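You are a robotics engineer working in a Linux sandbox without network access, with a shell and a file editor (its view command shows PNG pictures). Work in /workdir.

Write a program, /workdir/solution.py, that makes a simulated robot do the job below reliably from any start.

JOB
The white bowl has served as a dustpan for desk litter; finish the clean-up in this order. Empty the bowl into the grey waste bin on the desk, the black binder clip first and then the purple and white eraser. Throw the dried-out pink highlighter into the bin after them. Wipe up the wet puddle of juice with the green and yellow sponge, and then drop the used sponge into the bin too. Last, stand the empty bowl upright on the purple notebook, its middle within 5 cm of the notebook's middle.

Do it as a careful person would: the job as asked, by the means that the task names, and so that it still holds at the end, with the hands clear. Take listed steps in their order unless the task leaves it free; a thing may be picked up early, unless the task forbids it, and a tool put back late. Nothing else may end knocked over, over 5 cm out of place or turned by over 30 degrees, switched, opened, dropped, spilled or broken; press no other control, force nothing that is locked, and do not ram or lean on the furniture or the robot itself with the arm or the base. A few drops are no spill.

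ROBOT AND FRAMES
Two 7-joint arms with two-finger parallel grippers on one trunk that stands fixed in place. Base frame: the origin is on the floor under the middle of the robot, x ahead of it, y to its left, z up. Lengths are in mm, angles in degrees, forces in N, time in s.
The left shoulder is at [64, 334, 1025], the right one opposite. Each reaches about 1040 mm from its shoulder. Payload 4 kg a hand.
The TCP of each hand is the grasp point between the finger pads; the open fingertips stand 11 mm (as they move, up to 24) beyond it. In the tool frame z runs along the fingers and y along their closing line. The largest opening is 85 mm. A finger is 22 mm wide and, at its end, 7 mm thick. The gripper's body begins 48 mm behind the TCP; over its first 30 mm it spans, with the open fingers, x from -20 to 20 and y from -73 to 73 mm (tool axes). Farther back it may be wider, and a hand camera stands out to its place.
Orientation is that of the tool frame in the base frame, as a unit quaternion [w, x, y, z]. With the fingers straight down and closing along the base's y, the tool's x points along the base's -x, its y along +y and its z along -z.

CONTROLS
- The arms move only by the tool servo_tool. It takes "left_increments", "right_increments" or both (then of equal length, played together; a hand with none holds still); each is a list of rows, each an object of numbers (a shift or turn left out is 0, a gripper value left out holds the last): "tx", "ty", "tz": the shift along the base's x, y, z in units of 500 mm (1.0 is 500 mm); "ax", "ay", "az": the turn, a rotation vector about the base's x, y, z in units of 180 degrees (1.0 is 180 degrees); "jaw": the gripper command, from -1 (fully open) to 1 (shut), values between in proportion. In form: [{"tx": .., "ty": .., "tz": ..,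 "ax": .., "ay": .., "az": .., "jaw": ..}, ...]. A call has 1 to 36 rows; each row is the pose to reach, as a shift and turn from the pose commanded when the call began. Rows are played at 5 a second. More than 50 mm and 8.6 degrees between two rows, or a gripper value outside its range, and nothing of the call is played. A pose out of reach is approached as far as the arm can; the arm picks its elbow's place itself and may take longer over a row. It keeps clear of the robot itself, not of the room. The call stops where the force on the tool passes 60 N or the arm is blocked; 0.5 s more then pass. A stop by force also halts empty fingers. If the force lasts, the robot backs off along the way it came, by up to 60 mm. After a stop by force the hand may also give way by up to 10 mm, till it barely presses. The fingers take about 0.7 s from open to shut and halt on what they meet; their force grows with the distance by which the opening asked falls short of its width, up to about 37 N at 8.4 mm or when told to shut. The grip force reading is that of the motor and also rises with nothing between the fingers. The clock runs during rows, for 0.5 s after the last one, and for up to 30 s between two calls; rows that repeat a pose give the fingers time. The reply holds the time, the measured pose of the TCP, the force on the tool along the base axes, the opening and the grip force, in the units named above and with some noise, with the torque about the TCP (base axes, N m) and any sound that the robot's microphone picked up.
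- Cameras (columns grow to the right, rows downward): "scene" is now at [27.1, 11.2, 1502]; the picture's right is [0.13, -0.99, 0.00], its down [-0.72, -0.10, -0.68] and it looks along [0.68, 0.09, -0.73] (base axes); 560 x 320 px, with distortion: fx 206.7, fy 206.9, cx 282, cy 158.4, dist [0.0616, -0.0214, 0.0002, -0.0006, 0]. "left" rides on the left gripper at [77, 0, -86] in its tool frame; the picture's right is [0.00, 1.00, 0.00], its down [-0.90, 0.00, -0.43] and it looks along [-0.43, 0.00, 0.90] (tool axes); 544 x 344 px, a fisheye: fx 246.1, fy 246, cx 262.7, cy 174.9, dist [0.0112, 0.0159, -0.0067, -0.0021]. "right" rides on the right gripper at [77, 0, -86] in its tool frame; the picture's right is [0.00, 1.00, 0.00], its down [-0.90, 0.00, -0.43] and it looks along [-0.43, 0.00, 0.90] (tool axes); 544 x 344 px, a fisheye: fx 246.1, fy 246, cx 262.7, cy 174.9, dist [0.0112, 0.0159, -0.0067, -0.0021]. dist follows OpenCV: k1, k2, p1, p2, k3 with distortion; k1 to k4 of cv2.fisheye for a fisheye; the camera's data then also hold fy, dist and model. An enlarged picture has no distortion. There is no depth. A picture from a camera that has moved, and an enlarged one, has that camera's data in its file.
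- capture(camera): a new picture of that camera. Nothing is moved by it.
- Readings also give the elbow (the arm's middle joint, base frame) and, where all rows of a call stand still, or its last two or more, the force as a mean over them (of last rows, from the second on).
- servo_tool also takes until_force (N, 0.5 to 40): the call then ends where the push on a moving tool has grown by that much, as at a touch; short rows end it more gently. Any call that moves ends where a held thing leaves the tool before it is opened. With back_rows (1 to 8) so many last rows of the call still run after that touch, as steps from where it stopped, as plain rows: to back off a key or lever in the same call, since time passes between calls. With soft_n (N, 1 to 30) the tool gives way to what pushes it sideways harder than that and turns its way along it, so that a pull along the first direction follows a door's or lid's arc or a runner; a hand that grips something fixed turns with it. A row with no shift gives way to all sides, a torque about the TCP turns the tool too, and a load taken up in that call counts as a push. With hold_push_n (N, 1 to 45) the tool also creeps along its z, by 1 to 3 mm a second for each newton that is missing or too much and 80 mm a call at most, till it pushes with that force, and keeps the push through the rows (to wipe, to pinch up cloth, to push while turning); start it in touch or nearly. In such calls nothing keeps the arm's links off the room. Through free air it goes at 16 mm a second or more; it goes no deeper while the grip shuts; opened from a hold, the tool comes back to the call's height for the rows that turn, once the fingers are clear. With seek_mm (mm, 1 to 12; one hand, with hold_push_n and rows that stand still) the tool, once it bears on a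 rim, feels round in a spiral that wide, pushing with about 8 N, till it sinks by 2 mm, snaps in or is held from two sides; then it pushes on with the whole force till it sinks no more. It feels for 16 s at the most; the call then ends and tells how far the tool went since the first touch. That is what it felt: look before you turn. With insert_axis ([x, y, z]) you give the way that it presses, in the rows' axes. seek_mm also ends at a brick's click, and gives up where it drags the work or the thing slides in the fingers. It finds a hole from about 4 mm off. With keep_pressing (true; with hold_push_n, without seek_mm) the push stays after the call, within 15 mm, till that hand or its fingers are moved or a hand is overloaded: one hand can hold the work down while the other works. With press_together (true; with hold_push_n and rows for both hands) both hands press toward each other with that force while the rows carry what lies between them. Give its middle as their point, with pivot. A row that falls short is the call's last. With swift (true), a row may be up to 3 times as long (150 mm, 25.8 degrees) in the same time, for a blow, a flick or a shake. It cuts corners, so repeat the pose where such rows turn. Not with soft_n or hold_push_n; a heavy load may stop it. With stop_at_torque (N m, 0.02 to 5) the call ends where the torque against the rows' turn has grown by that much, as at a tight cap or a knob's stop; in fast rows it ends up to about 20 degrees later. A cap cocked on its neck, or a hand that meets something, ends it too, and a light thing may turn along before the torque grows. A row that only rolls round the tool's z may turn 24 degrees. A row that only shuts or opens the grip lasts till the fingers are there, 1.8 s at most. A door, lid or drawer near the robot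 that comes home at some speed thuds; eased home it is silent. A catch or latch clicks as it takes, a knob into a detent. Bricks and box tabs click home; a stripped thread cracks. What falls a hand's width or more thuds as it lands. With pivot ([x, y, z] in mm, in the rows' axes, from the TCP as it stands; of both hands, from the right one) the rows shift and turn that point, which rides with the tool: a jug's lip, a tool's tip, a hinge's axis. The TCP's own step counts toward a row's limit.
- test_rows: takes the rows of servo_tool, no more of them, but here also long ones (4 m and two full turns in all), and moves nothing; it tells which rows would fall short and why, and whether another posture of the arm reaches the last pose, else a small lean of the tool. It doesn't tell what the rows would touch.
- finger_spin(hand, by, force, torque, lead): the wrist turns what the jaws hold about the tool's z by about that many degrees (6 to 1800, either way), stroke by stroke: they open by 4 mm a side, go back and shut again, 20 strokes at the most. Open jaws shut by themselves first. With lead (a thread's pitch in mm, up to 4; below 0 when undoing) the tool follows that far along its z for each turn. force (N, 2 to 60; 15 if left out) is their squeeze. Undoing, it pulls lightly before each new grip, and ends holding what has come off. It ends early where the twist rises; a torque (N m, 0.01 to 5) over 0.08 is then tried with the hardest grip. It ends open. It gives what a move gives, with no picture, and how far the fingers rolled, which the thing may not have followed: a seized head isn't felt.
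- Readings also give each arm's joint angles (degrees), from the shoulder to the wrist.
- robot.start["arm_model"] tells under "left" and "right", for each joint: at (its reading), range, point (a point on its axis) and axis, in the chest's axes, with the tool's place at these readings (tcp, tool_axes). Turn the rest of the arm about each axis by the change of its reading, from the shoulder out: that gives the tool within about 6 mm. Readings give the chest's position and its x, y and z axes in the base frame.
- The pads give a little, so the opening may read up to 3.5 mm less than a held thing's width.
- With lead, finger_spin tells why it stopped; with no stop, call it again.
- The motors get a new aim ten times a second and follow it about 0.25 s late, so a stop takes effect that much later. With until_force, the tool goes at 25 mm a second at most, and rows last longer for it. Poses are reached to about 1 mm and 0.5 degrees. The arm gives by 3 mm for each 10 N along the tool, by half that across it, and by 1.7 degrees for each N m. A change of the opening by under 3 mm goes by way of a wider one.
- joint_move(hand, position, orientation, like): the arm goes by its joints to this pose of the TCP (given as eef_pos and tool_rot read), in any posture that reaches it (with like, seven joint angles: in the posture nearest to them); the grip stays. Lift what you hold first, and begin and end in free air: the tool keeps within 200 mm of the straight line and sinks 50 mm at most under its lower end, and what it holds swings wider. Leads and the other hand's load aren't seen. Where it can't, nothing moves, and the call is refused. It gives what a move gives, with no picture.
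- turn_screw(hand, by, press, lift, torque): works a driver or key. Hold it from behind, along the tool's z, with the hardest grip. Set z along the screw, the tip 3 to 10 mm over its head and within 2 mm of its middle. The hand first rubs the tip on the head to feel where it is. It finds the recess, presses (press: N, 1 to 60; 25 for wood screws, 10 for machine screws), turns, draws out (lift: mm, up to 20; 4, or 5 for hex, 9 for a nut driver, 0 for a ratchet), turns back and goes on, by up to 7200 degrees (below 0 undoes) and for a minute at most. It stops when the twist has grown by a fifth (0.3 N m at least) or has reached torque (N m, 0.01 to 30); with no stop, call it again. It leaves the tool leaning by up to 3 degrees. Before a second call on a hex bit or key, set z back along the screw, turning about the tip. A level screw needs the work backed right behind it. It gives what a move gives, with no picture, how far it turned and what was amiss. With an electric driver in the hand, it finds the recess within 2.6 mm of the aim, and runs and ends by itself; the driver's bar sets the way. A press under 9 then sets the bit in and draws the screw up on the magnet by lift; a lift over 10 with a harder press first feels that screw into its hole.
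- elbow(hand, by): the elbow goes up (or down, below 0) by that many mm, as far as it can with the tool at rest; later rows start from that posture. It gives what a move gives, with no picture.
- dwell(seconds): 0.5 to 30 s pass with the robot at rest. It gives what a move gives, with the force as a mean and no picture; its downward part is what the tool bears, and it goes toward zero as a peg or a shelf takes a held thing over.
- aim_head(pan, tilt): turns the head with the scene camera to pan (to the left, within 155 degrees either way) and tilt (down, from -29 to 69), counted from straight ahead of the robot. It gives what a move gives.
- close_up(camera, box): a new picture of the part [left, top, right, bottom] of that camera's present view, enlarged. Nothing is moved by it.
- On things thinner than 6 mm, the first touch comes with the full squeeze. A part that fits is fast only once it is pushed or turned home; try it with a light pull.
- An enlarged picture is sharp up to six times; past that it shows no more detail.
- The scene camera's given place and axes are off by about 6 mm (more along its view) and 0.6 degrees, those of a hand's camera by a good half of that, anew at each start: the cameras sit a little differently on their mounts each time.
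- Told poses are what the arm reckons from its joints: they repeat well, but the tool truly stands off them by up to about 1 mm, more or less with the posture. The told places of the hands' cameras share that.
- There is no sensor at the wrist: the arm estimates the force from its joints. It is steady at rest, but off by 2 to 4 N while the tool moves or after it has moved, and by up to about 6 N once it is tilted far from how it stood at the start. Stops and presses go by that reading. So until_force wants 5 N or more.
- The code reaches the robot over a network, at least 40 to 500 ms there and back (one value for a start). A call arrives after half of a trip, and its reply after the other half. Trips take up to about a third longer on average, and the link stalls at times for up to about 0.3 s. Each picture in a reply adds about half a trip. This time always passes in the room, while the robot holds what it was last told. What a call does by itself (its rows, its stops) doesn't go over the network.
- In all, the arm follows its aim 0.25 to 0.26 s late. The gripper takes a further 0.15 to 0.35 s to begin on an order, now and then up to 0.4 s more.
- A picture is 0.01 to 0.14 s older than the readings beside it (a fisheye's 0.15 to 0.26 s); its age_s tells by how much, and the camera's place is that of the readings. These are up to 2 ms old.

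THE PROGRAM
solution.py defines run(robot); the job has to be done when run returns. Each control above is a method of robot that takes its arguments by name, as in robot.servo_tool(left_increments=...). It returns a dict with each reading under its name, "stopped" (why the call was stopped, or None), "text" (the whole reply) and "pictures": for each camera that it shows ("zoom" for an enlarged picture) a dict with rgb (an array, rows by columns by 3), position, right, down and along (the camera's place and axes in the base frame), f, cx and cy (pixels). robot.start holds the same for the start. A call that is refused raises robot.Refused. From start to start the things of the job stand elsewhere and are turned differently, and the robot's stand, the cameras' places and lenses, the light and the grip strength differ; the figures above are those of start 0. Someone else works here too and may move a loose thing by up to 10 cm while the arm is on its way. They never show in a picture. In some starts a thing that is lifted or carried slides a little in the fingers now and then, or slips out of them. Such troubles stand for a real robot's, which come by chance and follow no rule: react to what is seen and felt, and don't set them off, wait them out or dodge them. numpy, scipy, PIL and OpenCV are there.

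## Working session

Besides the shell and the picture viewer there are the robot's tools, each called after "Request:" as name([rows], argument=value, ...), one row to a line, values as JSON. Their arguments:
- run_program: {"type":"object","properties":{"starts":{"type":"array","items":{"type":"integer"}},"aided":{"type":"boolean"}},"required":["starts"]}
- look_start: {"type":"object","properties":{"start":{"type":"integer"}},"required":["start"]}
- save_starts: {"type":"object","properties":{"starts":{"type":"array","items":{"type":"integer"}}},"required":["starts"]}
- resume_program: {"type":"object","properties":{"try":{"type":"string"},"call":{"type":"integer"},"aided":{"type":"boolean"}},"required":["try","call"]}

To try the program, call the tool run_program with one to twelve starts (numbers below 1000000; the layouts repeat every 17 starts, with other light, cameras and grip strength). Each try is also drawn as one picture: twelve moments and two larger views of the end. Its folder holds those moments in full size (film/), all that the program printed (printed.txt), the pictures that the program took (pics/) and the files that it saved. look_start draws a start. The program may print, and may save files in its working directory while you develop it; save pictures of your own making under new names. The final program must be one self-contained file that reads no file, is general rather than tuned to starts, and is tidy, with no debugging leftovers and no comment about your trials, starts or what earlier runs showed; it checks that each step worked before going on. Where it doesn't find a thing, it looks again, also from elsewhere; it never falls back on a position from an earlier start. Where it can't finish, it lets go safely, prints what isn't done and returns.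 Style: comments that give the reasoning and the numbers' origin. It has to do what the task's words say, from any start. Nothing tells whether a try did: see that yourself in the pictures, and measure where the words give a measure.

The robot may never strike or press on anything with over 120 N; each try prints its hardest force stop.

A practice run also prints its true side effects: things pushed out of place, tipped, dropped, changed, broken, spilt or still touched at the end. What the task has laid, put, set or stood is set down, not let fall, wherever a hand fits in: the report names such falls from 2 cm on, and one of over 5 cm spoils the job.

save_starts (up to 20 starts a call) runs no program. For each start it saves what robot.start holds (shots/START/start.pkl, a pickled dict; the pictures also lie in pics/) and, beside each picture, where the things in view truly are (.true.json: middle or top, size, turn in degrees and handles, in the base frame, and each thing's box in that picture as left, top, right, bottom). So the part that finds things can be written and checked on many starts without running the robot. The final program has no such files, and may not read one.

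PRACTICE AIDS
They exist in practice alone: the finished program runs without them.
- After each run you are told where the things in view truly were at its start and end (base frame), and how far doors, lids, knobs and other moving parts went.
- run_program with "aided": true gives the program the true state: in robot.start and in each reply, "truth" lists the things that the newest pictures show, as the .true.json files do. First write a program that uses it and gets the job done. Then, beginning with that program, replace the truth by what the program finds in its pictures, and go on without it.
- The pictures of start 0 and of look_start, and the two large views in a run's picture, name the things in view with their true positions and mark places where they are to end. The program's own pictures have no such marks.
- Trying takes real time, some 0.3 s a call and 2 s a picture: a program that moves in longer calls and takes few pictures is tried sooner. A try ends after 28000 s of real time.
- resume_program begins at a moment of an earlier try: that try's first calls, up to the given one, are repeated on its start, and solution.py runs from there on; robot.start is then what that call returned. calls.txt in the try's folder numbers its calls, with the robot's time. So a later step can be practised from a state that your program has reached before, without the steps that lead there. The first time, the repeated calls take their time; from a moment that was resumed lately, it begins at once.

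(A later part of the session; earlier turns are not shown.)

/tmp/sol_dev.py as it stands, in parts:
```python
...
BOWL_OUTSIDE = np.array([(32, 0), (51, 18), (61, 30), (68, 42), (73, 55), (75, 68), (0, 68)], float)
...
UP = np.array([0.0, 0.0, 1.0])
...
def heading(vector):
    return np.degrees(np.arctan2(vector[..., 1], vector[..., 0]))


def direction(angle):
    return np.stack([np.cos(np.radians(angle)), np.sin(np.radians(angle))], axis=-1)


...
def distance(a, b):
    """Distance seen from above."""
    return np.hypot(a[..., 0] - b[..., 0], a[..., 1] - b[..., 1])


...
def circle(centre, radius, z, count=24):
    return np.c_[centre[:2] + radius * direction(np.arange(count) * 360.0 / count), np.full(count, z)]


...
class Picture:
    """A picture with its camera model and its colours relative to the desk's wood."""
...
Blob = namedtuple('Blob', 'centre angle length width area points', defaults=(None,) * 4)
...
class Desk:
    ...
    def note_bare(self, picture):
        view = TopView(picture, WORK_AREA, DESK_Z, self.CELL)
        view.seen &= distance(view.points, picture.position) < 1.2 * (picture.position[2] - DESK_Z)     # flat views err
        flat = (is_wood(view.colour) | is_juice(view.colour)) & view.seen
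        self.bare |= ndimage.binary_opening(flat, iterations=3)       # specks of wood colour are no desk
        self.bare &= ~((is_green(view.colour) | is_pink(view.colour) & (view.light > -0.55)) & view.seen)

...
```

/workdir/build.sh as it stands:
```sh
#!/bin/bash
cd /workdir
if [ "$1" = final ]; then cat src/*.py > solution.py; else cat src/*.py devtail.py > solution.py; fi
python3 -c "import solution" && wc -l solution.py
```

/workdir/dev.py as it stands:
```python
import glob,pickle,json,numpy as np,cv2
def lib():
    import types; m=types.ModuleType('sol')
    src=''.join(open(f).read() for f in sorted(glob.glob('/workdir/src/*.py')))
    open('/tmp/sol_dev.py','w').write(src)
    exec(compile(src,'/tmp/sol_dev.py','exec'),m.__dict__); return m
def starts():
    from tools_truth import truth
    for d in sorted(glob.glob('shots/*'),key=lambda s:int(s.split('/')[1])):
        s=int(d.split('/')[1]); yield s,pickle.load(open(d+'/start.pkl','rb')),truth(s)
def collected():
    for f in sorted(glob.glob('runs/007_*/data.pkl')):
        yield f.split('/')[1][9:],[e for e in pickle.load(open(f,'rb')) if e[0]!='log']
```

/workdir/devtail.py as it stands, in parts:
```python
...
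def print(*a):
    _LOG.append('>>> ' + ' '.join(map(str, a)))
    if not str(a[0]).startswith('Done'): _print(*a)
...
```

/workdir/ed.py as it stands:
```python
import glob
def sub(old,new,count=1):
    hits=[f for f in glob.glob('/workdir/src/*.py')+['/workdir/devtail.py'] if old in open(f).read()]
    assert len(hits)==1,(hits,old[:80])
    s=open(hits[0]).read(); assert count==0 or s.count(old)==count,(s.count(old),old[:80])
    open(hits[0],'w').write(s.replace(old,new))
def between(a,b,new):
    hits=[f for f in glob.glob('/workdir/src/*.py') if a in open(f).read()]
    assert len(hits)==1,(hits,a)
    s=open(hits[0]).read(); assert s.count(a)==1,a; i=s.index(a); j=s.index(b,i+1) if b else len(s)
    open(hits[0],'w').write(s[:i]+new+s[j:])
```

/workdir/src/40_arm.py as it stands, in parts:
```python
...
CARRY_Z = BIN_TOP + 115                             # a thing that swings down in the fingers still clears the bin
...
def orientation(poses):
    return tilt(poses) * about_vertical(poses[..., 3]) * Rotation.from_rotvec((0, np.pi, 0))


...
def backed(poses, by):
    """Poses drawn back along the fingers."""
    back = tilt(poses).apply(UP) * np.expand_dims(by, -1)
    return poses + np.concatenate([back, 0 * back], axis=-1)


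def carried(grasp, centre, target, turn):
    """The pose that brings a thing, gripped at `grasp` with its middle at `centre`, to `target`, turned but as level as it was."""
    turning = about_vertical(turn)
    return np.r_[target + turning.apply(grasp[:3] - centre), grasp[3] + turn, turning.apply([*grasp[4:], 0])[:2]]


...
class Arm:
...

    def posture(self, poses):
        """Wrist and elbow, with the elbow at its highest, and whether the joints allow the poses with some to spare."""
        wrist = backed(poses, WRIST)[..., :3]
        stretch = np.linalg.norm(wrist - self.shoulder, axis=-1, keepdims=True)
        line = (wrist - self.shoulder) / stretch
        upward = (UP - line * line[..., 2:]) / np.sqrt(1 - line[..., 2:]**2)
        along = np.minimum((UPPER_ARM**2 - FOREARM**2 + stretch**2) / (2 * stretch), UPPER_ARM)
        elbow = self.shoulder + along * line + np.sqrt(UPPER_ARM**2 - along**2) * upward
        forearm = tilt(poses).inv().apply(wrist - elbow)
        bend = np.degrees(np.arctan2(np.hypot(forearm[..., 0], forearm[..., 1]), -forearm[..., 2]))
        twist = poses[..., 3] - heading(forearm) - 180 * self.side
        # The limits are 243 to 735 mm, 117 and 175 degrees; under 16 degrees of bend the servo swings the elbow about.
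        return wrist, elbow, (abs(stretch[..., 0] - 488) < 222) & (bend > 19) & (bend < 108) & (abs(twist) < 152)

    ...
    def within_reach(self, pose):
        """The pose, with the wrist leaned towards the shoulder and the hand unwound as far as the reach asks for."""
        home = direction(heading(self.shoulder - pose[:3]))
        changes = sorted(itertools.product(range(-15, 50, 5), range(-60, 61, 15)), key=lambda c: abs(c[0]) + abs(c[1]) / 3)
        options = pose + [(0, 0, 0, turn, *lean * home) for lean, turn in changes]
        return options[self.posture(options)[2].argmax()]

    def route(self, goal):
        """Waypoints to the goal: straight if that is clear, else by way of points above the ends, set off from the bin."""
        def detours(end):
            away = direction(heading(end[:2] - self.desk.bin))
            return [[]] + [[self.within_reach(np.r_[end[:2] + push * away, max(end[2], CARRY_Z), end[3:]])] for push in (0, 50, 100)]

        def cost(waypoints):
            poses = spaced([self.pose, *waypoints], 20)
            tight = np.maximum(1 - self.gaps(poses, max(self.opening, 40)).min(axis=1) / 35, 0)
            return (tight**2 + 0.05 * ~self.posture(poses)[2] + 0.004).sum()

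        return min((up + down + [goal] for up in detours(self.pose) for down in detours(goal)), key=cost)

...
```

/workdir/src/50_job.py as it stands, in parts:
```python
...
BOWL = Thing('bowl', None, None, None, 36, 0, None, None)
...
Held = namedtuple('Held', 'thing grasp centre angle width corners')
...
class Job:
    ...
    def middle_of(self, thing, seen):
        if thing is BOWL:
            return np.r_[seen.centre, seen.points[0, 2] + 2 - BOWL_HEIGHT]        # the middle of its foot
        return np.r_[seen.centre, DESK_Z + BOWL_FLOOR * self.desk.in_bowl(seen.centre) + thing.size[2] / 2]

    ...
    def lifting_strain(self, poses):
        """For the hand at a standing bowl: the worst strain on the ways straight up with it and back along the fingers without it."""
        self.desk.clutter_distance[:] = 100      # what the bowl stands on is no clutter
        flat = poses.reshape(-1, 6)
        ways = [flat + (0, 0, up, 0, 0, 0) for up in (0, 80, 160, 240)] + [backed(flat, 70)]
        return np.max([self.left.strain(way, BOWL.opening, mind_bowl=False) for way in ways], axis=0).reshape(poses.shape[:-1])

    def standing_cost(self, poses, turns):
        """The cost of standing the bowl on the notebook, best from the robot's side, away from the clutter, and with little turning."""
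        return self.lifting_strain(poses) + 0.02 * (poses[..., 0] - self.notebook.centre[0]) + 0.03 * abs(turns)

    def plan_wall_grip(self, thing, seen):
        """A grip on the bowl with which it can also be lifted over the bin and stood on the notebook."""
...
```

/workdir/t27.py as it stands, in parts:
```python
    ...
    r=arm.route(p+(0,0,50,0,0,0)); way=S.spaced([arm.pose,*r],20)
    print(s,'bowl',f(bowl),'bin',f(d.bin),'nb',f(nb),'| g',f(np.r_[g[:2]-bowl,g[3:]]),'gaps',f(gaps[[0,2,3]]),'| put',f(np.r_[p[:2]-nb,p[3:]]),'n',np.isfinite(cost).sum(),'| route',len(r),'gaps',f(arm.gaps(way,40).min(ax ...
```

```bash
cd /workdir && cat > /tmp/x.py <<'EOF'
from ed import *
sub('(abs(stretch[..., 0] - 488) < 222) & (bend > 19)','(abs(stretch[..., 0] - 505) < 205) & (bend > least_bend)')
sub('def posture(self, poses):','def posture(self, poses, least_bend=19):')
between('''        ways = [flat + (0, 0, up, 0, 0, 0) for up in (0, 80''','''    def standing_cost''','''        ways = [flat + (0, 0, up, 0, 0, 0) for up in (0, 80, 160, 240)] + [backed(flat, 70)]
        strain = np.max([self.left.strain(way, BOWL.opening, mind_bowl=False) for way in ways], axis=0)
        # With the hand leaning this far, a nearly straight wrist would flip over as the elbow sags.
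        return np.where(self.left.posture(flat, least_bend=40)[2], strain, np.inf).reshape(poses.shape[:-1])

''')
between('''        def detours(end):''','''        def cost(waypoints):''','''        def detours(end, height):
            away = direction(heading(end[:2] - self.desk.bin))
            return [[]] + [[self.within_reach(np.r_[end[:2] + push * away, max(end[2], height), end[3:]])] for push in (0, 50, 100)]

''')
sub('''        return min((up + down + [goal] for up in detours(self.pose) for down in detours(goal)), key=cost)''','''        heights = (CARRY_Z, CARRY_Z + 50) if self.held else (CARRY_Z,)
        return min((up + down + [goal] for z in heights for up, down in itertools.product(detours(self.pose, z), detours(goal, z))), key=cost)''')
EOF
PYTHONPATH=. python3 /tmp/x.py; sed -i "s/'| route',len(r),/'| route',len(r),'%.0f'%r[0][2],/" t27.py; time python3 t27.py; ./build.sh
```

```text
0 bowl 494 -128 bin 525 100 nb 550 412 | g -62 -17 105 -31 -8 gaps 8 125 38 | put 0 64 360 -0 32 n 1 | route 3 1185 gaps 63 50 bad 0 / 71 minx 415 tilt 59 
1 bowl 495 -359 bin 524 52 nb 542 472 | g -45 45 231 -37 7 gaps 6 166 124 | put -17 62 201 -28 24 n 4 | route 3 1135 gaps 63 75 bad 0 / 73 minx 450 tilt 10 
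2 bowl 462 -239 bin 525 50 nb 517 408 | g -62 -17 105 -31 -8 gaps 8 183 138 | put 17 62 345 8 31 n 3 | route 3 1185 gaps 63 52 bad 0 / 71 minx 400 tilt 60 
3 bowl 418 -139 bin 422 141 nb 461 463 | g -55 -32 120 -28 -16 gaps 8 147 86 | put 45 -45 225 23 -23 n 5 | route 3 1135 gaps 63 53 bad 0 / 61 minx 363 tilt 14 
4 bowl 575 -120 bin 575 150 nb 525 410 | g -55 -32 120 -28 -16 gaps 8 170 40 | put 0 64 360 0 32 n 1 | route 3 1185 gaps 63 53 bad 0 / 68 minx 520 tilt 58 
5 bowl 464 -143 bin 520 89 nb 483 407 | g -62 -17 105 -31 -8 gaps 8 138 8 | put 17 62 345 8 31 n 3 | route 3 1185 gaps 63 43 bad 0 / 69 minx 402 tilt 54 
6 bowl 600 -146 bin 537 136 nb 581 415 | g -62 -17 105 -31 -8 gaps 8 129 110 | put 0 64 360 -0 32 n 1 | route 3 1185 gaps 63 52 bad 0 / 69 minx 538 tilt 61 
7 bowl 508 -136 bin 525 100 nb 564 368 | g -55 -32 120 -28 -16 gaps 8 140 98 | put 0 64 360 0 32 n 1 | route 3 1185 gaps 63 39 bad 0 / 68 minx 453 tilt 59 
8 bowl 459 -175 bin 480 91 nb 600 489 | g -55 -32 120 -28 -16 gaps 8 142 91 | put 17 -62 195 8 -31 n 2 | route 3 1135 gaps 63 60 bad 0 / 64 minx 404 tilt 11 
9 bowl 530 -65 bin 496 183 nb 470 455 | g -55 -32 120 -28 -16 gaps 8 142 23 | put 17 62 345 8 31 n 3 | route 3 1185 gaps 63 53 bad 0 / 68 minx 475 tilt 53 
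10 bowl 544 -160 bin 525 126 nb 574 396 | g -62 -17 105 -31 -8 gaps 8 144 102 | put 0 64 360 -0 32 n 1 | route 3 1185 gaps 63 51 bad 0 / 69 minx 482 tilt 61 
11 bowl 525 -120 bin 525 150 nb 636 517 | g -55 -32 120 -28 -16 gaps 8 160 40 | put 17 -62 195 8 -31 n 1 | route 3 1135 gaps 63 37 bad 0 / 62 minx 470 tilt 9 
12 bowl 518 -193 bin 487 81 nb 607 408 | g -62 -17 105 -31 -8 gaps 8 125 91 | put 17 -62 195 8 -31 n 1 | route 3 1135 gaps 63 32 bad 0 / 60 minx 456 tilt 10 
13 bowl 575 -170 bin 537 154 nb 590 475 | g -64 0 93 -32 -11 gaps 7 157 65 | put 0 64 363 -11 32 n 1 | route 3 1185 gaps 63 49 bad 0 / 71 minx 511 tilt 65 
14 bowl 526 -140 bin 575 100 nb 636 465 | g -62 -17 108 -28 -18 gaps 7 149 106 | put 0 64 363 -11 32 n 1 | route 3 1185 gaps 63 48 bad 0 / 70 minx 464 tilt 66 
15 bowl 531 -124 bin 489 120 nb 549 450 | g -55 -32 120 -28 -16 gaps 8 123 18 | put 32 -55 210 16 -28 n 2 | route 3 1135 gaps 63 37 bad 0 / 59 minx 476 tilt 11 
16 bowl 554 -142 bin 540 149 nb 529 426 | g -55 -32 120 -28 -16 gaps 8 160 95 | put 0 64 360 0 32 n 1 | route 3 1185 gaps 63 49 bad 0 / 69 minx 499 tilt 62 
1357 solution.py
real	0m4.698s
user	0m4.614s
sys	0m0.193s
```

```bash
cd /workdir && cat > /tmp/x.py <<'EOF'
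from ed import *
between('''    def lifting_strain(self, poses):''','''    def standing_cost''','''    def lifting_strain(self, poses):
        """For the hand at a standing bowl: the worst strain on the ways straight up with it and back along the fingers without it."""
        self.desk.clutter_distance[:] = 100      # what the bowl stands on is no clutter
        arm, flat = self.left, poses.reshape(-1, 6)
        up = np.r_[UP, 0, 0, 0]
        strain = np.max([arm.strain(way, BOWL.opening, mind_bowl=False) for way in (flat, flat + 100 * up, backed(flat, 70))], axis=0)
        # A last resort: a nearly straight wrist, which may flip over as the elbow sags, or a pose that has to change on the way up.
        return (strain + 20 * ~arm.posture(flat, least_bend=40)[2] + 10 * ~arm.posture(flat + 220 * up)[2]).reshape(poses.shape[:-1])

''')
EOF
PYTHONPATH=. python3 /tmp/x.py; python3 t27.py | cut -c1-200; ./build.sh
cat > t29.py <<'EOF'
# robustness: notebook shifted by 100 mm after the grip was planned
from dev import *
import types
S=lib()
for s,st,T in starts():
    if s>16: break
    J=S.Job(types.SimpleNamespace(start=st)); d=J.desk; arm=J.left
    d.bin=np.array(T['waste bin']['centre'][:2]); d.bowl=np.array(T['cereal bowl']['centre'][:2]); nb=np.array(T['notebook']['centre'][:2])
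    for c in('left','right','scene'): d.note_bare(S.Picture(st['pictures'][c]))
    arm.pose=np.r_[d.bowl,1078,120,0,0]; bw=S.Blob(d.bowl,0.,points=np.array([[0,0,816.]]))
    J.notebook=S.Blob(nb,0.); g=J.plan_wall_grip(S.BOWL,bw); middle=J.middle_of(S.BOWL,bw)
    corners = np.vstack([S.circle(middle, r, middle[2] + h, 12) for r, h in S.BOWL_OUTSIDE[[0, 2, 5]]])
    arm.held=held=S.Held(S.BOWL,g,middle,0,15,S.orientation(g).inv().apply(corners-g[:3])); d.bowl=None
    o=[]
    for a in range(0,360,45):
        n=nb+90*S.direction(a); J.notebook=S.Blob(n,0.); turns=np.arange(-300,301,15)
        poses=np.array([S.carried(held.grasp, held.centre, np.r_[n, S.NOTEBOOK_TOP], t) for t in turns]); c=J.standing_cost(poses,turns)
        o.append('%4.0f/%4.0f'%(c.min(),poses[c.argmin(),3]) if S.distance(n,d.bin)>200 else '   bin   ')
    print(s,*o)
EOF
python3 t29.py
```

```text
0 bowl 494 -128 bin 525 100 nb 550 412 | g -62 -17 105 -31 -8 gaps 8 125 38 | put 0 64 360 -0 32 n 7 | route 3 1185 gaps 63 50 bad 0 / 71 minx 415 tilt 59 
1 bowl 495 -359 bin 524 52 nb 542 472 | g -45 45 231 -37 7 gaps 6 166 124 | put -17 62 201 -28 24 n 7 | route 3 1135 gaps 63 75 bad 0 / 73 minx 450 tilt 10 
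2 bowl 462 -239 bin 525 50 nb 517 408 | g -62 -17 105 -31 -8 gaps 8 183 138 | put 17 62 345 8 31 n 11 | route 3 1185 gaps 63 52 bad 0 / 71 minx 400 tilt 60 
3 bowl 418 -139 bin 422 141 nb 461 463 | g 55 32 120 28 16 gaps 8 35 18 | put 17 62 165 8 31 n 14 | route 3 1135 gaps 63 49 bad 0 / 62 minx 473 tilt 15 
4 bowl 575 -120 bin 575 150 nb 525 410 | g -55 -32 120 -28 -16 gaps 8 170 40 | put 17 62 345 8 31 n 7 | route 3 1185 gaps 63 53 bad 0 / 68 minx 520 tilt 58 
5 bowl 464 -143 bin 520 89 nb 483 407 | g -62 -17 105 -31 -8 gaps 8 138 8 | put 45 -45 225 23 -23 n 12 | route 3 1135 gaps 63 24 bad 0 / 57 minx 402 tilt 16 
6 bowl 600 -146 bin 537 136 nb 581 415 | g -62 -17 105 -31 -8 gaps 8 129 110 | put 0 64 360 -0 32 n 4 | route 3 1185 gaps 63 52 bad 0 / 69 minx 538 tilt 61 
7 bowl 508 -136 bin 525 100 nb 564 368 | g -55 -32 120 -28 -16 gaps 8 140 98 | put 17 62 345 8 31 n 4 | route 3 1185 gaps 63 39 bad 0 / 68 minx 453 tilt 58 
8 bowl 459 -175 bin 480 91 nb 600 489 | g -55 -32 120 -28 -16 gaps 8 142 91 | put 17 -62 195 8 -31 n 7 | route 3 1135 gaps 63 60 bad 0 / 64 minx 404 tilt 11 
9 bowl 530 -65 bin 496 183 nb 470 455 | g -55 -32 120 -28 -16 gaps 8 142 23 | put 17 62 345 8 31 n 11 | route 3 1185 gaps 63 53 bad 0 / 68 minx 475 tilt 53 
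10 bowl 544 -160 bin 525 126 nb 574 396 | g -62 -17 105 -31 -8 gaps 8 144 102 | put 0 64 360 -0 32 n 3 | route 3 1185 gaps 63 51 bad 0 / 69 minx 482 tilt 61 
11 bowl 525 -120 bin 525 150 nb 636 517 | g -55 -32 120 -28 -16 gaps 8 160 40 | put 17 -62 195 8 -31 n 2 | route 3 1135 gaps 63 37 bad 0 / 62 minx 470 tilt 9 
12 bowl 518 -193 bin 487 81 nb 607 408 | g -62 -17 105 -31 -8 gaps 8 125 91 | put 17 -62 195 8 -31 n 6 | route 3 1135 gaps 63 32 bad 0 / 60 minx 456 tilt 10 
13 bowl 575 -170 bin 537 154 nb 590 475 | g -62 -17 105 -31 -8 gaps 8 156 66 | put 32 -55 210 16 -28 n 4 | route 3 1135 gaps 63 32 bad 0 / 66 minx 513 tilt 14 
14 bowl 526 -140 bin 575 100 nb 636 465 | g -62 -17 108 -28 -18 gaps 7 149 106 | put 0 64 363 -11 32 n 4 | route 3 1185 gaps 63 48 bad 0 / 70 minx 464 tilt 66 
15 bowl 531 -124 bin 489 120 nb 549 450 | g -55 -32 120 -28 -16 gaps 8 123 18 | put 32 -55 210 16 -28 n 7 | route 3 1135 gaps 63 37 bad 0 / 59 minx 476 tilt 11 
16 bowl 554 -142 bin 540 149 nb 529 426 | g -55 -32 120 -28 -16 gaps 8 160 95 | put 17 62 345 8 31 n 5 | route 3 1185 gaps 63 51 bad 0 / 68 minx 499 tilt 60 
1357 solution.py
0    8/ 195    3/ 195    4/ 210    5/ 225    7/ 330    7/ 330    8/ 345   18/ 345
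1    1/ 201    1/ 201   -0/ 216   -0/ 216    1/ 201    1/ 186    1/ 186    1/ 201
2    8/ 195    3/ 195    2/ 180    4/ 210    5/ 240    7/ 315    7/ 330    8/ 345
3    2/ 180    2/ 195    2/ 180    2/ 165    1/ 135    1/ 135    2/ 150    2/ 165
4   17/ 360   17/ 360    7/ 360    7/ 345    7/ 330    7/ 330    bin       bin   
5    8/ 360    4/ 210    4/ 210    5/ 225    5/ 240    7/ 315    7/ 330    8/ 345
6   15/ 195    3/ 195    4/ 210    5/ 225    8/ 345    8/ 345    bin      18/ 360
7   17/ 360    8/ 195    3/ 210    4/ 225    7/ 330    8/ 330    bin      17/ 345
8    1/ 165    1/ 165    2/ 180    2/ 180    3/ 210    3/ 210    6/ 195    2/ 180
9    7/ 360    4/ 210    4/ 225    5/ 240    5/ 255    7/ 315    bin       7/ 345
10   14/ 195    4/ 195    4/ 210    5/ 225    8/ 345    8/ 330    bin      18/ 345
11    5/ 165    1/ 165    2/ 180    3/ 195    3/ 210    7/ 360   17/ 360  inf/-180
12    2/ 180    2/ 180    2/ 180    4/ 210    8/ 345    8/ 345    8/ 345  inf/-195
13   15/ 195    3/ 195    3/ 195    4/ 210    6/ 225    8/ 345    8/ 360   18/ 360
14   19/ 168    1/ 153    1/ 153    1/ 153    8/ 348    8/ 348    8/ 348   18/ 363
15    3/ 195    3/ 195    3/ 195    3/ 210    4/ 225    7/ 330    7/ 345   17/ 345
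16   17/ 360    3/ 210    7/ 360    7/ 345    7/ 330    7/ 330    bin      17/ 345
```

Request:
run_program(starts=[327,357,358,359,360,362,363,365,367,368,370,371])

```text
start 327: the program ran to its end; ended at 321 s after 142 calls; force stops 0; side effects: none; picture: runs/034_start327/film.png
truly, at the start (base frame, mm): binder clip middle [570.0, -121.0, 766.0], turned 0.0 degrees; waste bin middle [575.0, 150.0, 885.0], turned -90.0 degrees; eraser middle [575.0, -108.0, 770.0], turned -1.0 degrees; highlighter middle [649.0, -17.0, 758.0], turned -174.0 degrees; sponge middle [534.0, -275.0, 766.0]; cereal bowl middle [575.0, -120.0, 784.0], turned -90.0 degrees; notebook middle [525.0, 410.0, 756.0], turned -58.0 degrees
truly, at the end (base frame, mm): waste bin middle [575.0, 150.0, 885.0], turned -90.0 degrees; cereal bowl middle [520.0, 394.0, 797.0], turned 136.0 degrees; notebook middle [525.0, 410.0, 756.0], turned -58.0 degrees; left tempo fader middle [502.0, -758.0, 791.0], slid to 18.0 (shut 0.0, open 36.0); left play key middle [485.0, -782.0, 787.0], slid to -0.0 (shut 0.0, open 2.0); left pad mode key middle [503.0, -780.0, 787.0], slid to -0.0 (shut 0.0, open 2.0); left cue key middle [484.0, -808.0, 787.0], slid to -0.0 (shut 0.0, open 2.0)
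truly, parts that move: platter turns from 0 (shut) to 360 (open) degrees: -0 at the start, -0 to -0 on the way, -0 at the end; tape stop key slides from 0 (shut) to 2 (open) mm: -0 at the start, -0 to -0 on the way, -0 at the end; tape rewind key slides from 0 (shut) to 2 (open) mm: -0 at the start, -0 to -0 on the way, -0 at the end; tape play key slides from 0 (shut) to 2 (open) mm: -0 at the start, -0 to -0 on the way, -0 at the end; speed switch slides from 0 (shut) to 30 (open) mm: 0 at the start, 0 to 0 on the way, 0 at the end; tape record key slides from 0 (shut) to 2 (open) mm: -0 at the start, -0 to -0 on the way, -0 at the end; tape recorder lid turns from 0 (shut) to 100 (open) degrees: -0 at the start, -0 to -0 on the way, -0 at the end; record player start key slides from 0 (shut) to 2 (open) mm: -0 at the start, -0 to -0 on the way, -0 at the end
Trying again: the highlighter is not in the hand
steps done 7 clock 320.5 cpu 18

start 357: the program ran to its end; ended at 297 s after 143 calls; force stops 0; side effects: none; picture: runs/034_start357/film.png
truly, at the start (base frame, mm): binder clip middle [494.0, -123.0, 766.0], turned -102.0 degrees; waste bin middle [525.0, 100.0, 885.0], turned -90.0 degrees; eraser middle [506.0, -130.0, 770.0], turned -103.0 degrees; highlighter middle [640.0, -130.0, 758.0], turned -90.0 degrees; sponge middle [476.0, -508.0, 766.0]; cereal bowl middle [494.0, -128.0, 784.0], turned 168.0 degrees; notebook middle [550.0, 412.0, 756.0], turned 160.0 degrees
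truly, at the end (base frame, mm): waste bin middle [525.0, 100.0, 885.0], turned -90.0 degrees; cereal bowl middle [546.0, 404.0, 797.0], turned 28.0 degrees; notebook middle [550.0, 412.0, 756.0], turned 160.0 degrees; left tempo fader middle [452.0, -808.0, 791.0], slid to 18.0 (shut 0.0, open 36.0); left play key middle [435.0, -832.0, 787.0], slid to -0.0 (shut 0.0, open 2.0); left pad mode key middle [453.0, -830.0, 787.0], slid to -0.0 (shut 0.0, open 2.0)
truly, parts that move: tape recorder lid turns from 0 (shut) to 100 (open) degrees: -0 at the start, -0 to -0 on the way, -0 at the end; tape stop key slides from 0 (shut) to 2 (open) mm: -0 at the start, -0 to -0 on the way, -0 at the end; tape rewind key slides from 0 (shut) to 2 (open) mm: -0 at the start, -0 to -0 on the way, -0 at the end; tape play key slides from 0 (shut) to 2 (open) mm: -0 at the start, -0 to -0 on the way, -0 at the end; speed switch slides from 0 (shut) to 30 (open) mm: 0 at the start, 0 to 0 on the way, 0 at the end; tape record key slides from 0 (shut) to 2 (open) mm: -0 at the start, -0 to -0 on the way, -0 at the end; platter turns from 0 (shut) to 360 (open) degrees: -0 at the start, -0 to -0 on the way, -0 at the end; top desk drawers desk drawer slides from 0 (shut) to 385 (open) mm: 0 at the start, 0 to 0 on the way, 0 at the end
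Trying again: the binder clip is not in the hand
steps done 7 clock 296.6 cpu 19

start 358: the program ran to its end; ended at 258 s after 127 calls; force stops 0; side effects: none; picture: runs/034_start358/film.png
truly, at the start (base frame, mm): binder clip middle [500.0, -358.0, 766.0], turned -174.0 degrees; waste bin middle [524.0, 52.0, 885.0], turned 91.0 degrees; eraser middle [496.0, -371.0, 770.0], turned -175.0 degrees; highlighter middle [690.0, -130.0, 758.0], turned -90.0 degrees; sponge middle [686.0, -500.0, 766.0]; cereal bowl middle [495.0, -359.0, 784.0], turned 96.0 degrees; notebook middle [542.0, 472.0, 756.0], turned -31.0 degrees
truly, at the end (base frame, mm): waste bin middle [524.0, 52.0, 885.0], turned 91.0 degrees; cereal bowl middle [538.0, 461.0, 797.0], turned 64.0 degrees; notebook middle [542.0, 472.0, 756.0], turned -31.0 degrees
truly, parts that move: record player start key slides from 0 (shut) to 2 (open) mm: -0 at the start, -0 to -0 on the way, -0 at the end; record player volume knob turns from -140 (shut) to 140 (open) degrees: -140 at the start, -140 to -140 on the way, -140 at the end; speed switch slides from 0 (shut) to 30 (open) mm: 0 at the start, 0 to 0 on the way, 0 at the end; platter turns from 0 (shut) to 360 (open) degrees: -0 at the start, -0 to -0 on the way, -0 at the end; tonearm turns from 14 (shut) to -2 (open) degrees: 13.9 at the start, 13.9 to 13.9 on the way, 13.9 at the end; tape recorder lid turns from 0 (shut) to 100 (open) degrees: -0 at the start, -0 to -0 on the way, -0 at the end; tape stop key slides from 0 (shut) to 2 (open) mm: -0 at the start, -0 to -0 on the way, -0 at the end; top desk drawers desk drawer slides from 0 (shut) to 385 (open) mm: 0 at the start, 0 to 0 on the way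, 0 at the end
steps done 7 clock 257.6 cpu 15

start 359: the program ran to its end; ended at 358 s after 144 calls; force stops 0; side effects: none; picture: runs/034_start359/film.png
truly, at the start (base frame, mm): binder clip middle [462.0, -244.0, 766.0], turned 90.0 degrees; waste bin middle [525.0, 50.0, 885.0], turned -90.0 degrees; eraser middle [450.0, -239.0, 770.0], turned 89.0 degrees; highlighter middle [606.0, -138.0, 758.0], turned 34.0 degrees; sponge middle [608.0, -564.0, 766.0]; cereal bowl middle [462.0, -239.0, 784.0], turned 0.0 degrees; notebook middle [517.0, 408.0, 756.0], turned -128.0 degrees
truly, at the end (base frame, mm): waste bin middle [525.0, 50.0, 885.0], turned -90.0 degrees; cereal bowl middle [510.0, 400.0, 797.0], turned -122.0 degrees; notebook middle [517.0, 408.0, 756.0], turned -128.0 degrees
truly, parts that move: tape stop key slides from 0 (shut) to 2 (open) mm: -0 at the start, -0 to -0 on the way, -0 at the end; speed switch slides from 0 (shut) to 30 (open) mm: 0 at the start, 0 to 0 on the way, 0 at the end; tape play key slides from 0 (shut) to 2 (open) mm: -0 at the start, -0 to -0 on the way, -0 at the end; tape rewind key slides from 0 (shut) to 2 (open) mm: -0 at the start, -0 to -0 on the way, -0 at the end; tape record key slides from 0 (shut) to 2 (open) mm: -0 at the start, -0 to -0 on the way, -0 at the end; record player start key slides from 0 (shut) to 2 (open) mm: -0 at the start, -0 to -0 on the way, -0 at the end; platter turns from 0 (shut) to 360 (open) degrees: -0 at the start, -0 to -0 on the way, -0 at the end; tape recorder lid turns from 0 (shut) to 100 (open) degrees: -0 at the start, -0 to -0 on the way, -0 at the end
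Trying again: the binder clip is not in the hand
steps done 7 clock 357.4 cpu 18

start 360: the program ran to its end; ended at 278 s after 132 calls; force stops 0; side effects: none; picture: runs/034_start360/film.png
truly, at the start (base frame, mm): binder clip middle [423.0, -138.0, 766.0], turned -179.0 degrees; waste bin middle [422.0, 141.0, 885.0], turned 4.0 degrees; eraser middle [418.0, -151.0, 770.0], turned 180.0 degrees; highlighter middle [590.0, -80.0, 758.0], turned -90.0 degrees; sponge middle [435.0, -387.0, 766.0]; cereal bowl middle [418.0, -139.0, 784.0], turned 91.0 degrees; notebook middle [461.0, 463.0, 756.0], turned 162.0 degrees
truly, at the end (base frame, mm): waste bin middle [422.0, 141.0, 885.0], turned 4.0 degrees; highlighter middle [480.0, 134.0, 762.0], turned -103.0 degrees; cereal bowl middle [454.0, 457.0, 797.0], turned 135.0 degrees; notebook middle [461.0, 463.0, 756.0], turned 162.0 degrees; left tempo fader middle [402.0, -758.0, 791.0], slid to 18.0 (shut 0.0, open 36.0); left play key middle [385.0, -782.0, 787.0], slid to -0.0 (shut 0.0, open 2.0); left deck first pad middle [419.0, -780.0, 787.0], slid to -0.0 (shut 0.0, open 2.0); left cue key middle [384.0, -808.0, 787.0], slid to -0.0 (shut 0.0, open 2.0); left deck second pad middle [418.0, -799.0, 787.0], slid to -0.0 (shut 0.0, open 2.0); left beat key middle [384.0, -834.0, 787.0], slid to -0.0 (shut 0.0, open 2.0); left deck third pad middle [418.0, -819.0, 787.0], slid to -0.0 (shut 0.0, open 2.0); left jog wheel middle [479.0, -802.0, 793.0], turned to -0.0 degrees (shut 0.0, open 360.0); left deck fourth pad middle [418.0, -838.0, 787.0], slid to -0.0 (shut 0.0, open 2.0); crossfader middle [381.0, -871.0, 792.0], slid to 0.8 (shut 0.0, open 42.0)
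truly, parts that move: tape stop key slides from 0 (shut) to 2 (open) mm: -0 at the start, -0 to -0 on the way, -0 at the end; tape rewind key slides from 0 (shut) to 2 (open) mm: -0 at the start, -0 to -0 on the way, -0 at the end; speed switch slides from 0 (shut) to 30 (open) mm: 0 at the start, 0 to 0 on the way, 0 at the end; tape play key slides from 0 (shut) to 2 (open) mm: -0 at the start, -0 to -0 on the way, -0 at the end; tape record key slides from 0 (shut) to 2 (open) mm: -0 at the start, -0 to -0 on the way, -0 at the end; record player start key slides from 0 (shut) to 2 (open) mm: -0 at the start, -0 to -0 on the way, -0 at the end; platter turns from 0 (shut) to 360 (open) degrees: -0 at the start, -0 to -0 on the way, -0 at the end; tape recorder lid turns from 0 (shut) to 100 (open) degrees: -0 at the start, -0 to -0 on the way, -0 at the end
steps done 7 clock 278.0 cpu 15

start 362: the program ran to its end; ended at 302 s after 137 calls; force stops 0; side effects: none; picture: runs/034_start362/film.png
truly, at the start (base frame, mm): binder clip middle [459.0, -143.0, 766.0], turned -9.0 degrees; waste bin middle [520.0, 89.0, 885.0], turned -4.0 degrees; eraser middle [466.0, -131.0, 770.0], turned -10.0 degrees; highlighter middle [640.0, -130.0, 758.0], turned -90.0 degrees; sponge middle [435.0, -429.0, 766.0]; cereal bowl middle [464.0, -143.0, 784.0], turned -99.0 degrees; notebook middle [483.0, 407.0, 756.0], turned 92.0 degrees
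truly, at the end (base frame, mm): waste bin middle [520.0, 89.0, 885.0], turned -4.0 degrees; cereal bowl middle [475.0, 401.0, 797.0], turned 129.0 degrees; notebook middle [483.0, 407.0, 756.0], turned 92.0 degrees; left tempo fader middle [452.0, -808.0, 791.0], slid to 18.0 (shut 0.0, open 36.0); left play key middle [435.0, -832.0, 787.0], slid to -0.0 (shut 0.0, open 2.0)
truly, parts that move: tape stop key slides from 0 (shut) to 2 (open) mm: -0 at the start, -0 to -0 on the way, -0 at the end; tape rewind key slides from 0 (shut) to 2 (open) mm: -0 at the start, -0 to -0 on the way, -0 at the end; speed switch slides from 0 (shut) to 30 (open) mm: 0 at the start, 0 to 0 on the way, 0 at the end; tape play key slides from 0 (shut) to 2 (open) mm: -0 at the start, -0 to -0 on the way, -0 at the end; tape record key slides from 0 (shut) to 2 (open) mm: -0 at the start, -0 to -0 on the way, -0 at the end; tape recorder lid turns from 0 (shut) to 100 (open) degrees: -0 at the start, -0 to -0 on the way, -0 at the end; platter turns from 0 (shut) to 360 (open) degrees: -0 at the start, -0 to -0 on the way, -0 at the end; record player start key slides from 0 (shut) to 2 (open) mm: -0 at the start, -0 to -0 on the way, -0 at the end
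steps done 7 clock 302.3 cpu 16

start 363: the program ran to its end; ended at 274 s after 128 calls; force stops 0; side effects: none; picture: runs/034_start363/film.png
truly, at the start (base frame, mm): binder clip middle [596.0, -149.0, 766.0], turned 26.0 degrees; waste bin middle [537.0, 136.0, 885.0], turned 78.0 degrees; eraser middle [595.0, -136.0, 770.0], turned 25.0 degrees; highlighter middle [454.0, -185.0, 758.0], turned -91.0 degrees; sponge middle [485.0, -526.0, 766.0]; cereal bowl middle [600.0, -146.0, 784.0], turned -64.0 degrees; notebook middle [581.0, 415.0, 756.0], turned -163.0 degrees
truly, at the end (base frame, mm): waste bin middle [537.0, 136.0, 885.0], turned 78.0 degrees; cereal bowl middle [572.0, 404.0, 797.0], turned -169.0 degrees; notebook middle [581.0, 415.0, 756.0], turned -163.0 degrees
truly, parts that move: tape recorder lid turns from 0 (shut) to 100 (open) degrees: -0 at the start, -0 to -0 on the way, -0 at the end; platter turns from 0 (shut) to 360 (open) degrees: -0 at the start, -0 to -0 on the way, -0 at the end; tape stop key slides from 0 (shut) to 2 (open) mm: -0 at the start, -0 to -0 on the way, -0 at the end; tape rewind key slides from 0 (shut) to 2 (open) mm: -0 at the start, -0 to -0 on the way, -0 at the end; tape play key slides from 0 (shut) to 2 (open) mm: -0 at the start, -0 to -0 on the way, -0 at the end; tape record key slides from 0 (shut) to 2 (open) mm: -0 at the start, -0 to -0 on the way, -0 at the end; speed switch slides from 0 (shut) to 30 (open) mm: 0 at the start, 0 to 0 on the way, 0 at the end; record player start key slides from 0 (shut) to 2 (open) mm: -0 at the start, -0 to -0 on the way, -0 at the end
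steps done 7 clock 274.4 cpu 16

start 365: the program ran to its end; ended at 175 s after 79 calls; force stops 0; side effects: sponge was laid on the spill, not wiped over it; picture: runs/034_start365/film.png
truly, at the start (base frame, mm): binder clip middle [464.0, -175.0, 766.0], turned 177.0 degrees; waste bin middle [480.0, 91.0, 885.0], turned 82.0 degrees; eraser middle [459.0, -187.0, 770.0], turned 176.0 degrees; highlighter middle [623.0, -183.0, 758.0], turned -73.0 degrees; sponge middle [453.0, -423.0, 766.0]; cereal bowl middle [459.0, -175.0, 784.0], turned 88.0 degrees; notebook middle [600.0, 489.0, 756.0], turned -112.0 degrees
truly, at the end (base frame, mm): binder clip middle [514.0, 36.0, 762.0], turned -164.0 degrees; waste bin middle [480.0, 91.0, 885.0], turned 82.0 degrees; eraser middle [458.0, -174.0, 764.0], turned -161.0 degrees; highlighter middle [623.0, -183.0, 758.0], turned -73.0 degrees; sponge middle [453.0, -423.0, 766.0]; cereal bowl middle [459.0, -175.0, 784.0], turned 88.0 degrees; notebook middle [600.0, 489.0, 756.0], turned -112.0 degrees; left tempo fader middle [452.0, -808.0, 791.0], slid to 18.0 (shut 0.0, open 36.0); left play key middle [435.0, -832.0, 787.0], slid to -0.0 (shut 0.0, open 2.0)
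truly, parts that move: tape rewind key slides from 0 (shut) to 2 (open) mm: -0 at the start, -0 to -0 on the way, -0 at the end; tape stop key slides from 0 (shut) to 2 (open) mm: -0 at the start, -0 to -0 on the way, -0 at the end; speed switch slides from 0 (shut) to 30 (open) mm: 0 at the start, 0 to 0 on the way, 0 at the end; tape play key slides from 0 (shut) to 2 (open) mm: -0 at the start, -0 to -0 on the way, -0 at the end; tape record key slides from 0 (shut) to 2 (open) mm: -0 at the start, -0 to -0 on the way, -0 at the end; tape recorder lid turns from 0 (shut) to 100 (open) degrees: -0 at the start, -0 to -0 on the way, -0 at the end; record player start key slides from 0 (shut) to 2 (open) mm: -0 at the start, -0 to -0 on the way, -0 at the end; platter turns from 0 (shut) to 360 (open) degrees: -0 at the start, -0 to -0 on the way, -0 at the end
Trying again: the binder clip is not to be seen in the bin
Trying again: the binder clip is not where it was
Trying again: the binder clip is not where it was
Trying again: the binder clip is not where it was
Giving up: the binder clip is nowhere to be seen. Not done: put the binder clip into the bin; put the eraser into the bin; throw the highlighter into the bin; wipe up the juice; drop the sponge into the bin; stand the bowl on the notebook.
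steps done 1 clock 175.1 cpu 23

start 367: the program ran to its end; ended at 299 s after 135 calls; force stops 0; side effects: none; picture: runs/034_start367/film.png
truly, at the start (base frame, mm): binder clip middle [543.0, -155.0, 766.0], turned -81.0 degrees; waste bin middle [525.0, 126.0, 885.0], turned -95.0 degrees; eraser middle [556.0, -158.0, 770.0], turned -82.0 degrees; highlighter middle [690.0, -130.0, 758.0], turned -90.0 degrees; sponge middle [528.0, -465.0, 766.0]; cereal bowl middle [544.0, -160.0, 784.0], turned -171.0 degrees; notebook middle [574.0, 396.0, 756.0], turned 73.0 degrees
truly, at the end (base frame, mm): waste bin middle [525.0, 126.0, 885.0], turned -95.0 degrees; cereal bowl middle [567.0, 393.0, 797.0], turned 83.0 degrees; notebook middle [574.0, 396.0, 756.0], turned 73.0 degrees
truly, parts that move: tape stop key slides from 0 (shut) to 2 (open) mm: -0 at the start, -0 to -0 on the way, -0 at the end; tape rewind key slides from 0 (shut) to 2 (open) mm: -0 at the start, -0 to -0 on the way, -0 at the end; speed switch slides from 0 (shut) to 30 (open) mm: 0 at the start, 0 to 0 on the way, 0 at the end; tape play key slides from 0 (shut) to 2 (open) mm: -0 at the start, -0 to -0 on the way, -0 at the end; tape record key slides from 0 (shut) to 2 (open) mm: -0 at the start, -0 to -0 on the way, -0 at the end; platter turns from 0 (shut) to 360 (open) degrees: -0 at the start, -0 to -0 on the way, -0 at the end; tape recorder lid turns from 0 (shut) to 100 (open) degrees: -0 at the start, -0 to -0 on the way, -0 at the end; record player start key slides from 0 (shut) to 2 (open) mm: -0 at the start, -0 to -0 on the way, -0 at the end
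steps done 7 clock 298.6 cpu 17

start 368: the program ran to its end; ended at 279 s after 140 calls; force stops 0; side effects: none; picture: runs/034_start368/film.png
truly, at the start (base frame, mm): binder clip middle [520.0, -121.0, 766.0], turned 0.0 degrees; waste bin middle [525.0, 150.0, 885.0], turned -90.0 degrees; eraser middle [525.0, -108.0, 770.0], turned -1.0 degrees; highlighter middle [570.0, -11.0, 758.0], turned -13.0 degrees; sponge middle [462.0, -305.0, 766.0]; cereal bowl middle [525.0, -120.0, 784.0], turned -90.0 degrees; notebook middle [636.0, 517.0, 756.0], turned 13.0 degrees
truly, at the end (base frame, mm): waste bin middle [525.0, 150.0, 885.0], turned -90.0 degrees; cereal bowl middle [630.0, 519.0, 797.0], turned -15.0 degrees; notebook middle [636.0, 517.0, 756.0], turned 13.0 degrees; left tempo fader middle [452.0, -758.0, 791.0], slid to 18.0 (shut 0.0, open 36.0); left play key middle [435.0, -782.0, 787.0], slid to -0.0 (shut 0.0, open 2.0); left pad mode key middle [453.0, -780.0, 787.0], slid to -0.0 (shut 0.0, open 2.0); left cue key middle [434.0, -808.0, 787.0], slid to -0.0 (shut 0.0, open 2.0); left deck first pad middle [469.0, -780.0, 787.0], slid to -0.0 (shut 0.0, open 2.0); left deck second pad middle [468.0, -799.0, 787.0], slid to -0.0 (shut 0.0, open 2.0); left beat key middle [434.0, -834.0, 787.0], slid to -0.0 (shut 0.0, open 2.0); left deck third pad middle [468.0, -819.0, 787.0], slid to -0.0 (shut 0.0, open 2.0)
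truly, parts that move: tape stop key slides from 0 (shut) to 2 (open) mm: -0 at the start, -0 to -0 on the way, -0 at the end; platter turns from 0 (shut) to 360 (open) degrees: -0 at the start, -0 to -0 on the way, -0 at the end; tape rewind key slides from 0 (shut) to 2 (open) mm: -0 at the start, -0 to -0 on the way, -0 at the end; tape play key slides from 0 (shut) to 2 (open) mm: -0 at the start, -0 to -0 on the way, -0 at the end; speed switch slides from 0 (shut) to 30 (open) mm: 0 at the start, 0 to 0 on the way, 0 at the end; tape record key slides from 0 (shut) to 2 (open) mm: -0 at the start, -0 to -0 on the way, -0 at the end; tape recorder lid turns from 0 (shut) to 100 (open) degrees: -0 at the start, -0 to -0 on the way, -0 at the end; record player start key slides from 0 (shut) to 2 (open) mm: -0 at the start, -0 to -0 on the way, -0 at the end
steps done 7 clock 278.9 cpu 16

start 370: the program ran to its end; ended at 271 s after 136 calls; force stops 0; side effects: none; picture: runs/034_start370/film.png
truly, at the start (base frame, mm): binder clip middle [570.0, -171.0, 766.0], turned 0.0 degrees; waste bin middle [537.0, 154.0, 885.0], turned -178.0 degrees; eraser middle [575.0, -158.0, 770.0], turned -1.0 degrees; highlighter middle [531.0, -61.0, 758.0], turned -169.0 degrees; sponge middle [517.0, -511.0, 766.0]; cereal bowl middle [575.0, -170.0, 784.0], turned -90.0 degrees; notebook middle [590.0, 475.0, 756.0], turned -130.0 degrees
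truly, at the end (base frame, mm): waste bin middle [537.0, 154.0, 885.0], turned -178.0 degrees; cereal bowl middle [591.0, 474.0, 797.0], turned 17.0 degrees; notebook middle [590.0, 475.0, 756.0], turned -130.0 degrees
truly, parts that move: tape stop key slides from 0 (shut) to 2 (open) mm: -0 at the start, -0 to -0 on the way, -0 at the end; platter turns from 0 (shut) to 360 (open) degrees: -0 at the start, -0 to -0 on the way, -0 at the end; tape rewind key slides from 0 (shut) to 2 (open) mm: -0 at the start, -0 to -0 on the way, -0 at the end; tape play key slides from 0 (shut) to 2 (open) mm: -0 at the start, -0 to -0 on the way, -0 at the end; tape record key slides from 0 (shut) to 2 (open) mm: -0 at the start, -0 to -0 on the way, -0 at the end; tape recorder lid turns from 0 (shut) to 100 (open) degrees: -0 at the start, -0 to -0 on the way, -0 at the end; speed switch slides from 0 (shut) to 30 (open) mm: 0 at the start, 0 to 0 on the way, 0 at the end; record player start key slides from 0 (shut) to 2 (open) mm: -0 at the start, -0 to -0 on the way, -0 at the end
steps done 7 clock 270.7 cpu 15

start 371: the program ran to its end; ended at 295 s after 135 calls; force stops 0; side effects: none; picture: runs/034_start371/film.png
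truly, at the start (base frame, mm): binder clip middle [523.0, -136.0, 766.0], turned -55.0 degrees; waste bin middle [575.0, 100.0, 885.0], turned -90.0 degrees; eraser middle [536.0, -133.0, 770.0], turned -56.0 degrees; highlighter middle [690.0, -130.0, 758.0], turned -90.0 degrees; sponge middle [478.0, -567.0, 766.0]; cereal bowl middle [526.0, -140.0, 784.0], turned -145.0 degrees; notebook middle [636.0, 465.0, 756.0], turned -173.0 degrees
truly, at the end (base frame, mm): waste bin middle [575.0, 100.0, 885.0], turned -90.0 degrees; cereal bowl middle [636.0, 460.0, 797.0], turned 113.0 degrees; notebook middle [636.0, 465.0, 756.0], turned -173.0 degrees
truly, parts that move: tape stop key slides from 0 (shut) to 2 (open) mm: -0 at the start, -0 to -0 on the way, -0 at the end; tape rewind key slides from 0 (shut) to 2 (open) mm: -0 at the start, -0 to -0 on the way, -0 at the end; tape play key slides from 0 (shut) to 2 (open) mm: -0 at the start, -0 to -0 on the way, -0 at the end; speed switch slides from 0 (shut) to 30 (open) mm: 0 at the start, 0 to 0 on the way, 0 at the end; tape record key slides from 0 (shut) to 2 (open) mm: -0 at the start, -0 to -0 on the way, -0 at the end; tape recorder lid turns from 0 (shut) to 100 (open) degrees: -0 at the start, -0 to -0 on the way, -0 at the end; platter turns from 0 (shut) to 360 (open) degrees: -0 at the start, -0 to -0 on the way, -0 at the end; record player start key slides from 0 (shut) to 2 (open) mm: -0 at the start, -0 to -0 on the way, -0 at the end
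steps done 7 clock 295.0 cpu 16
```

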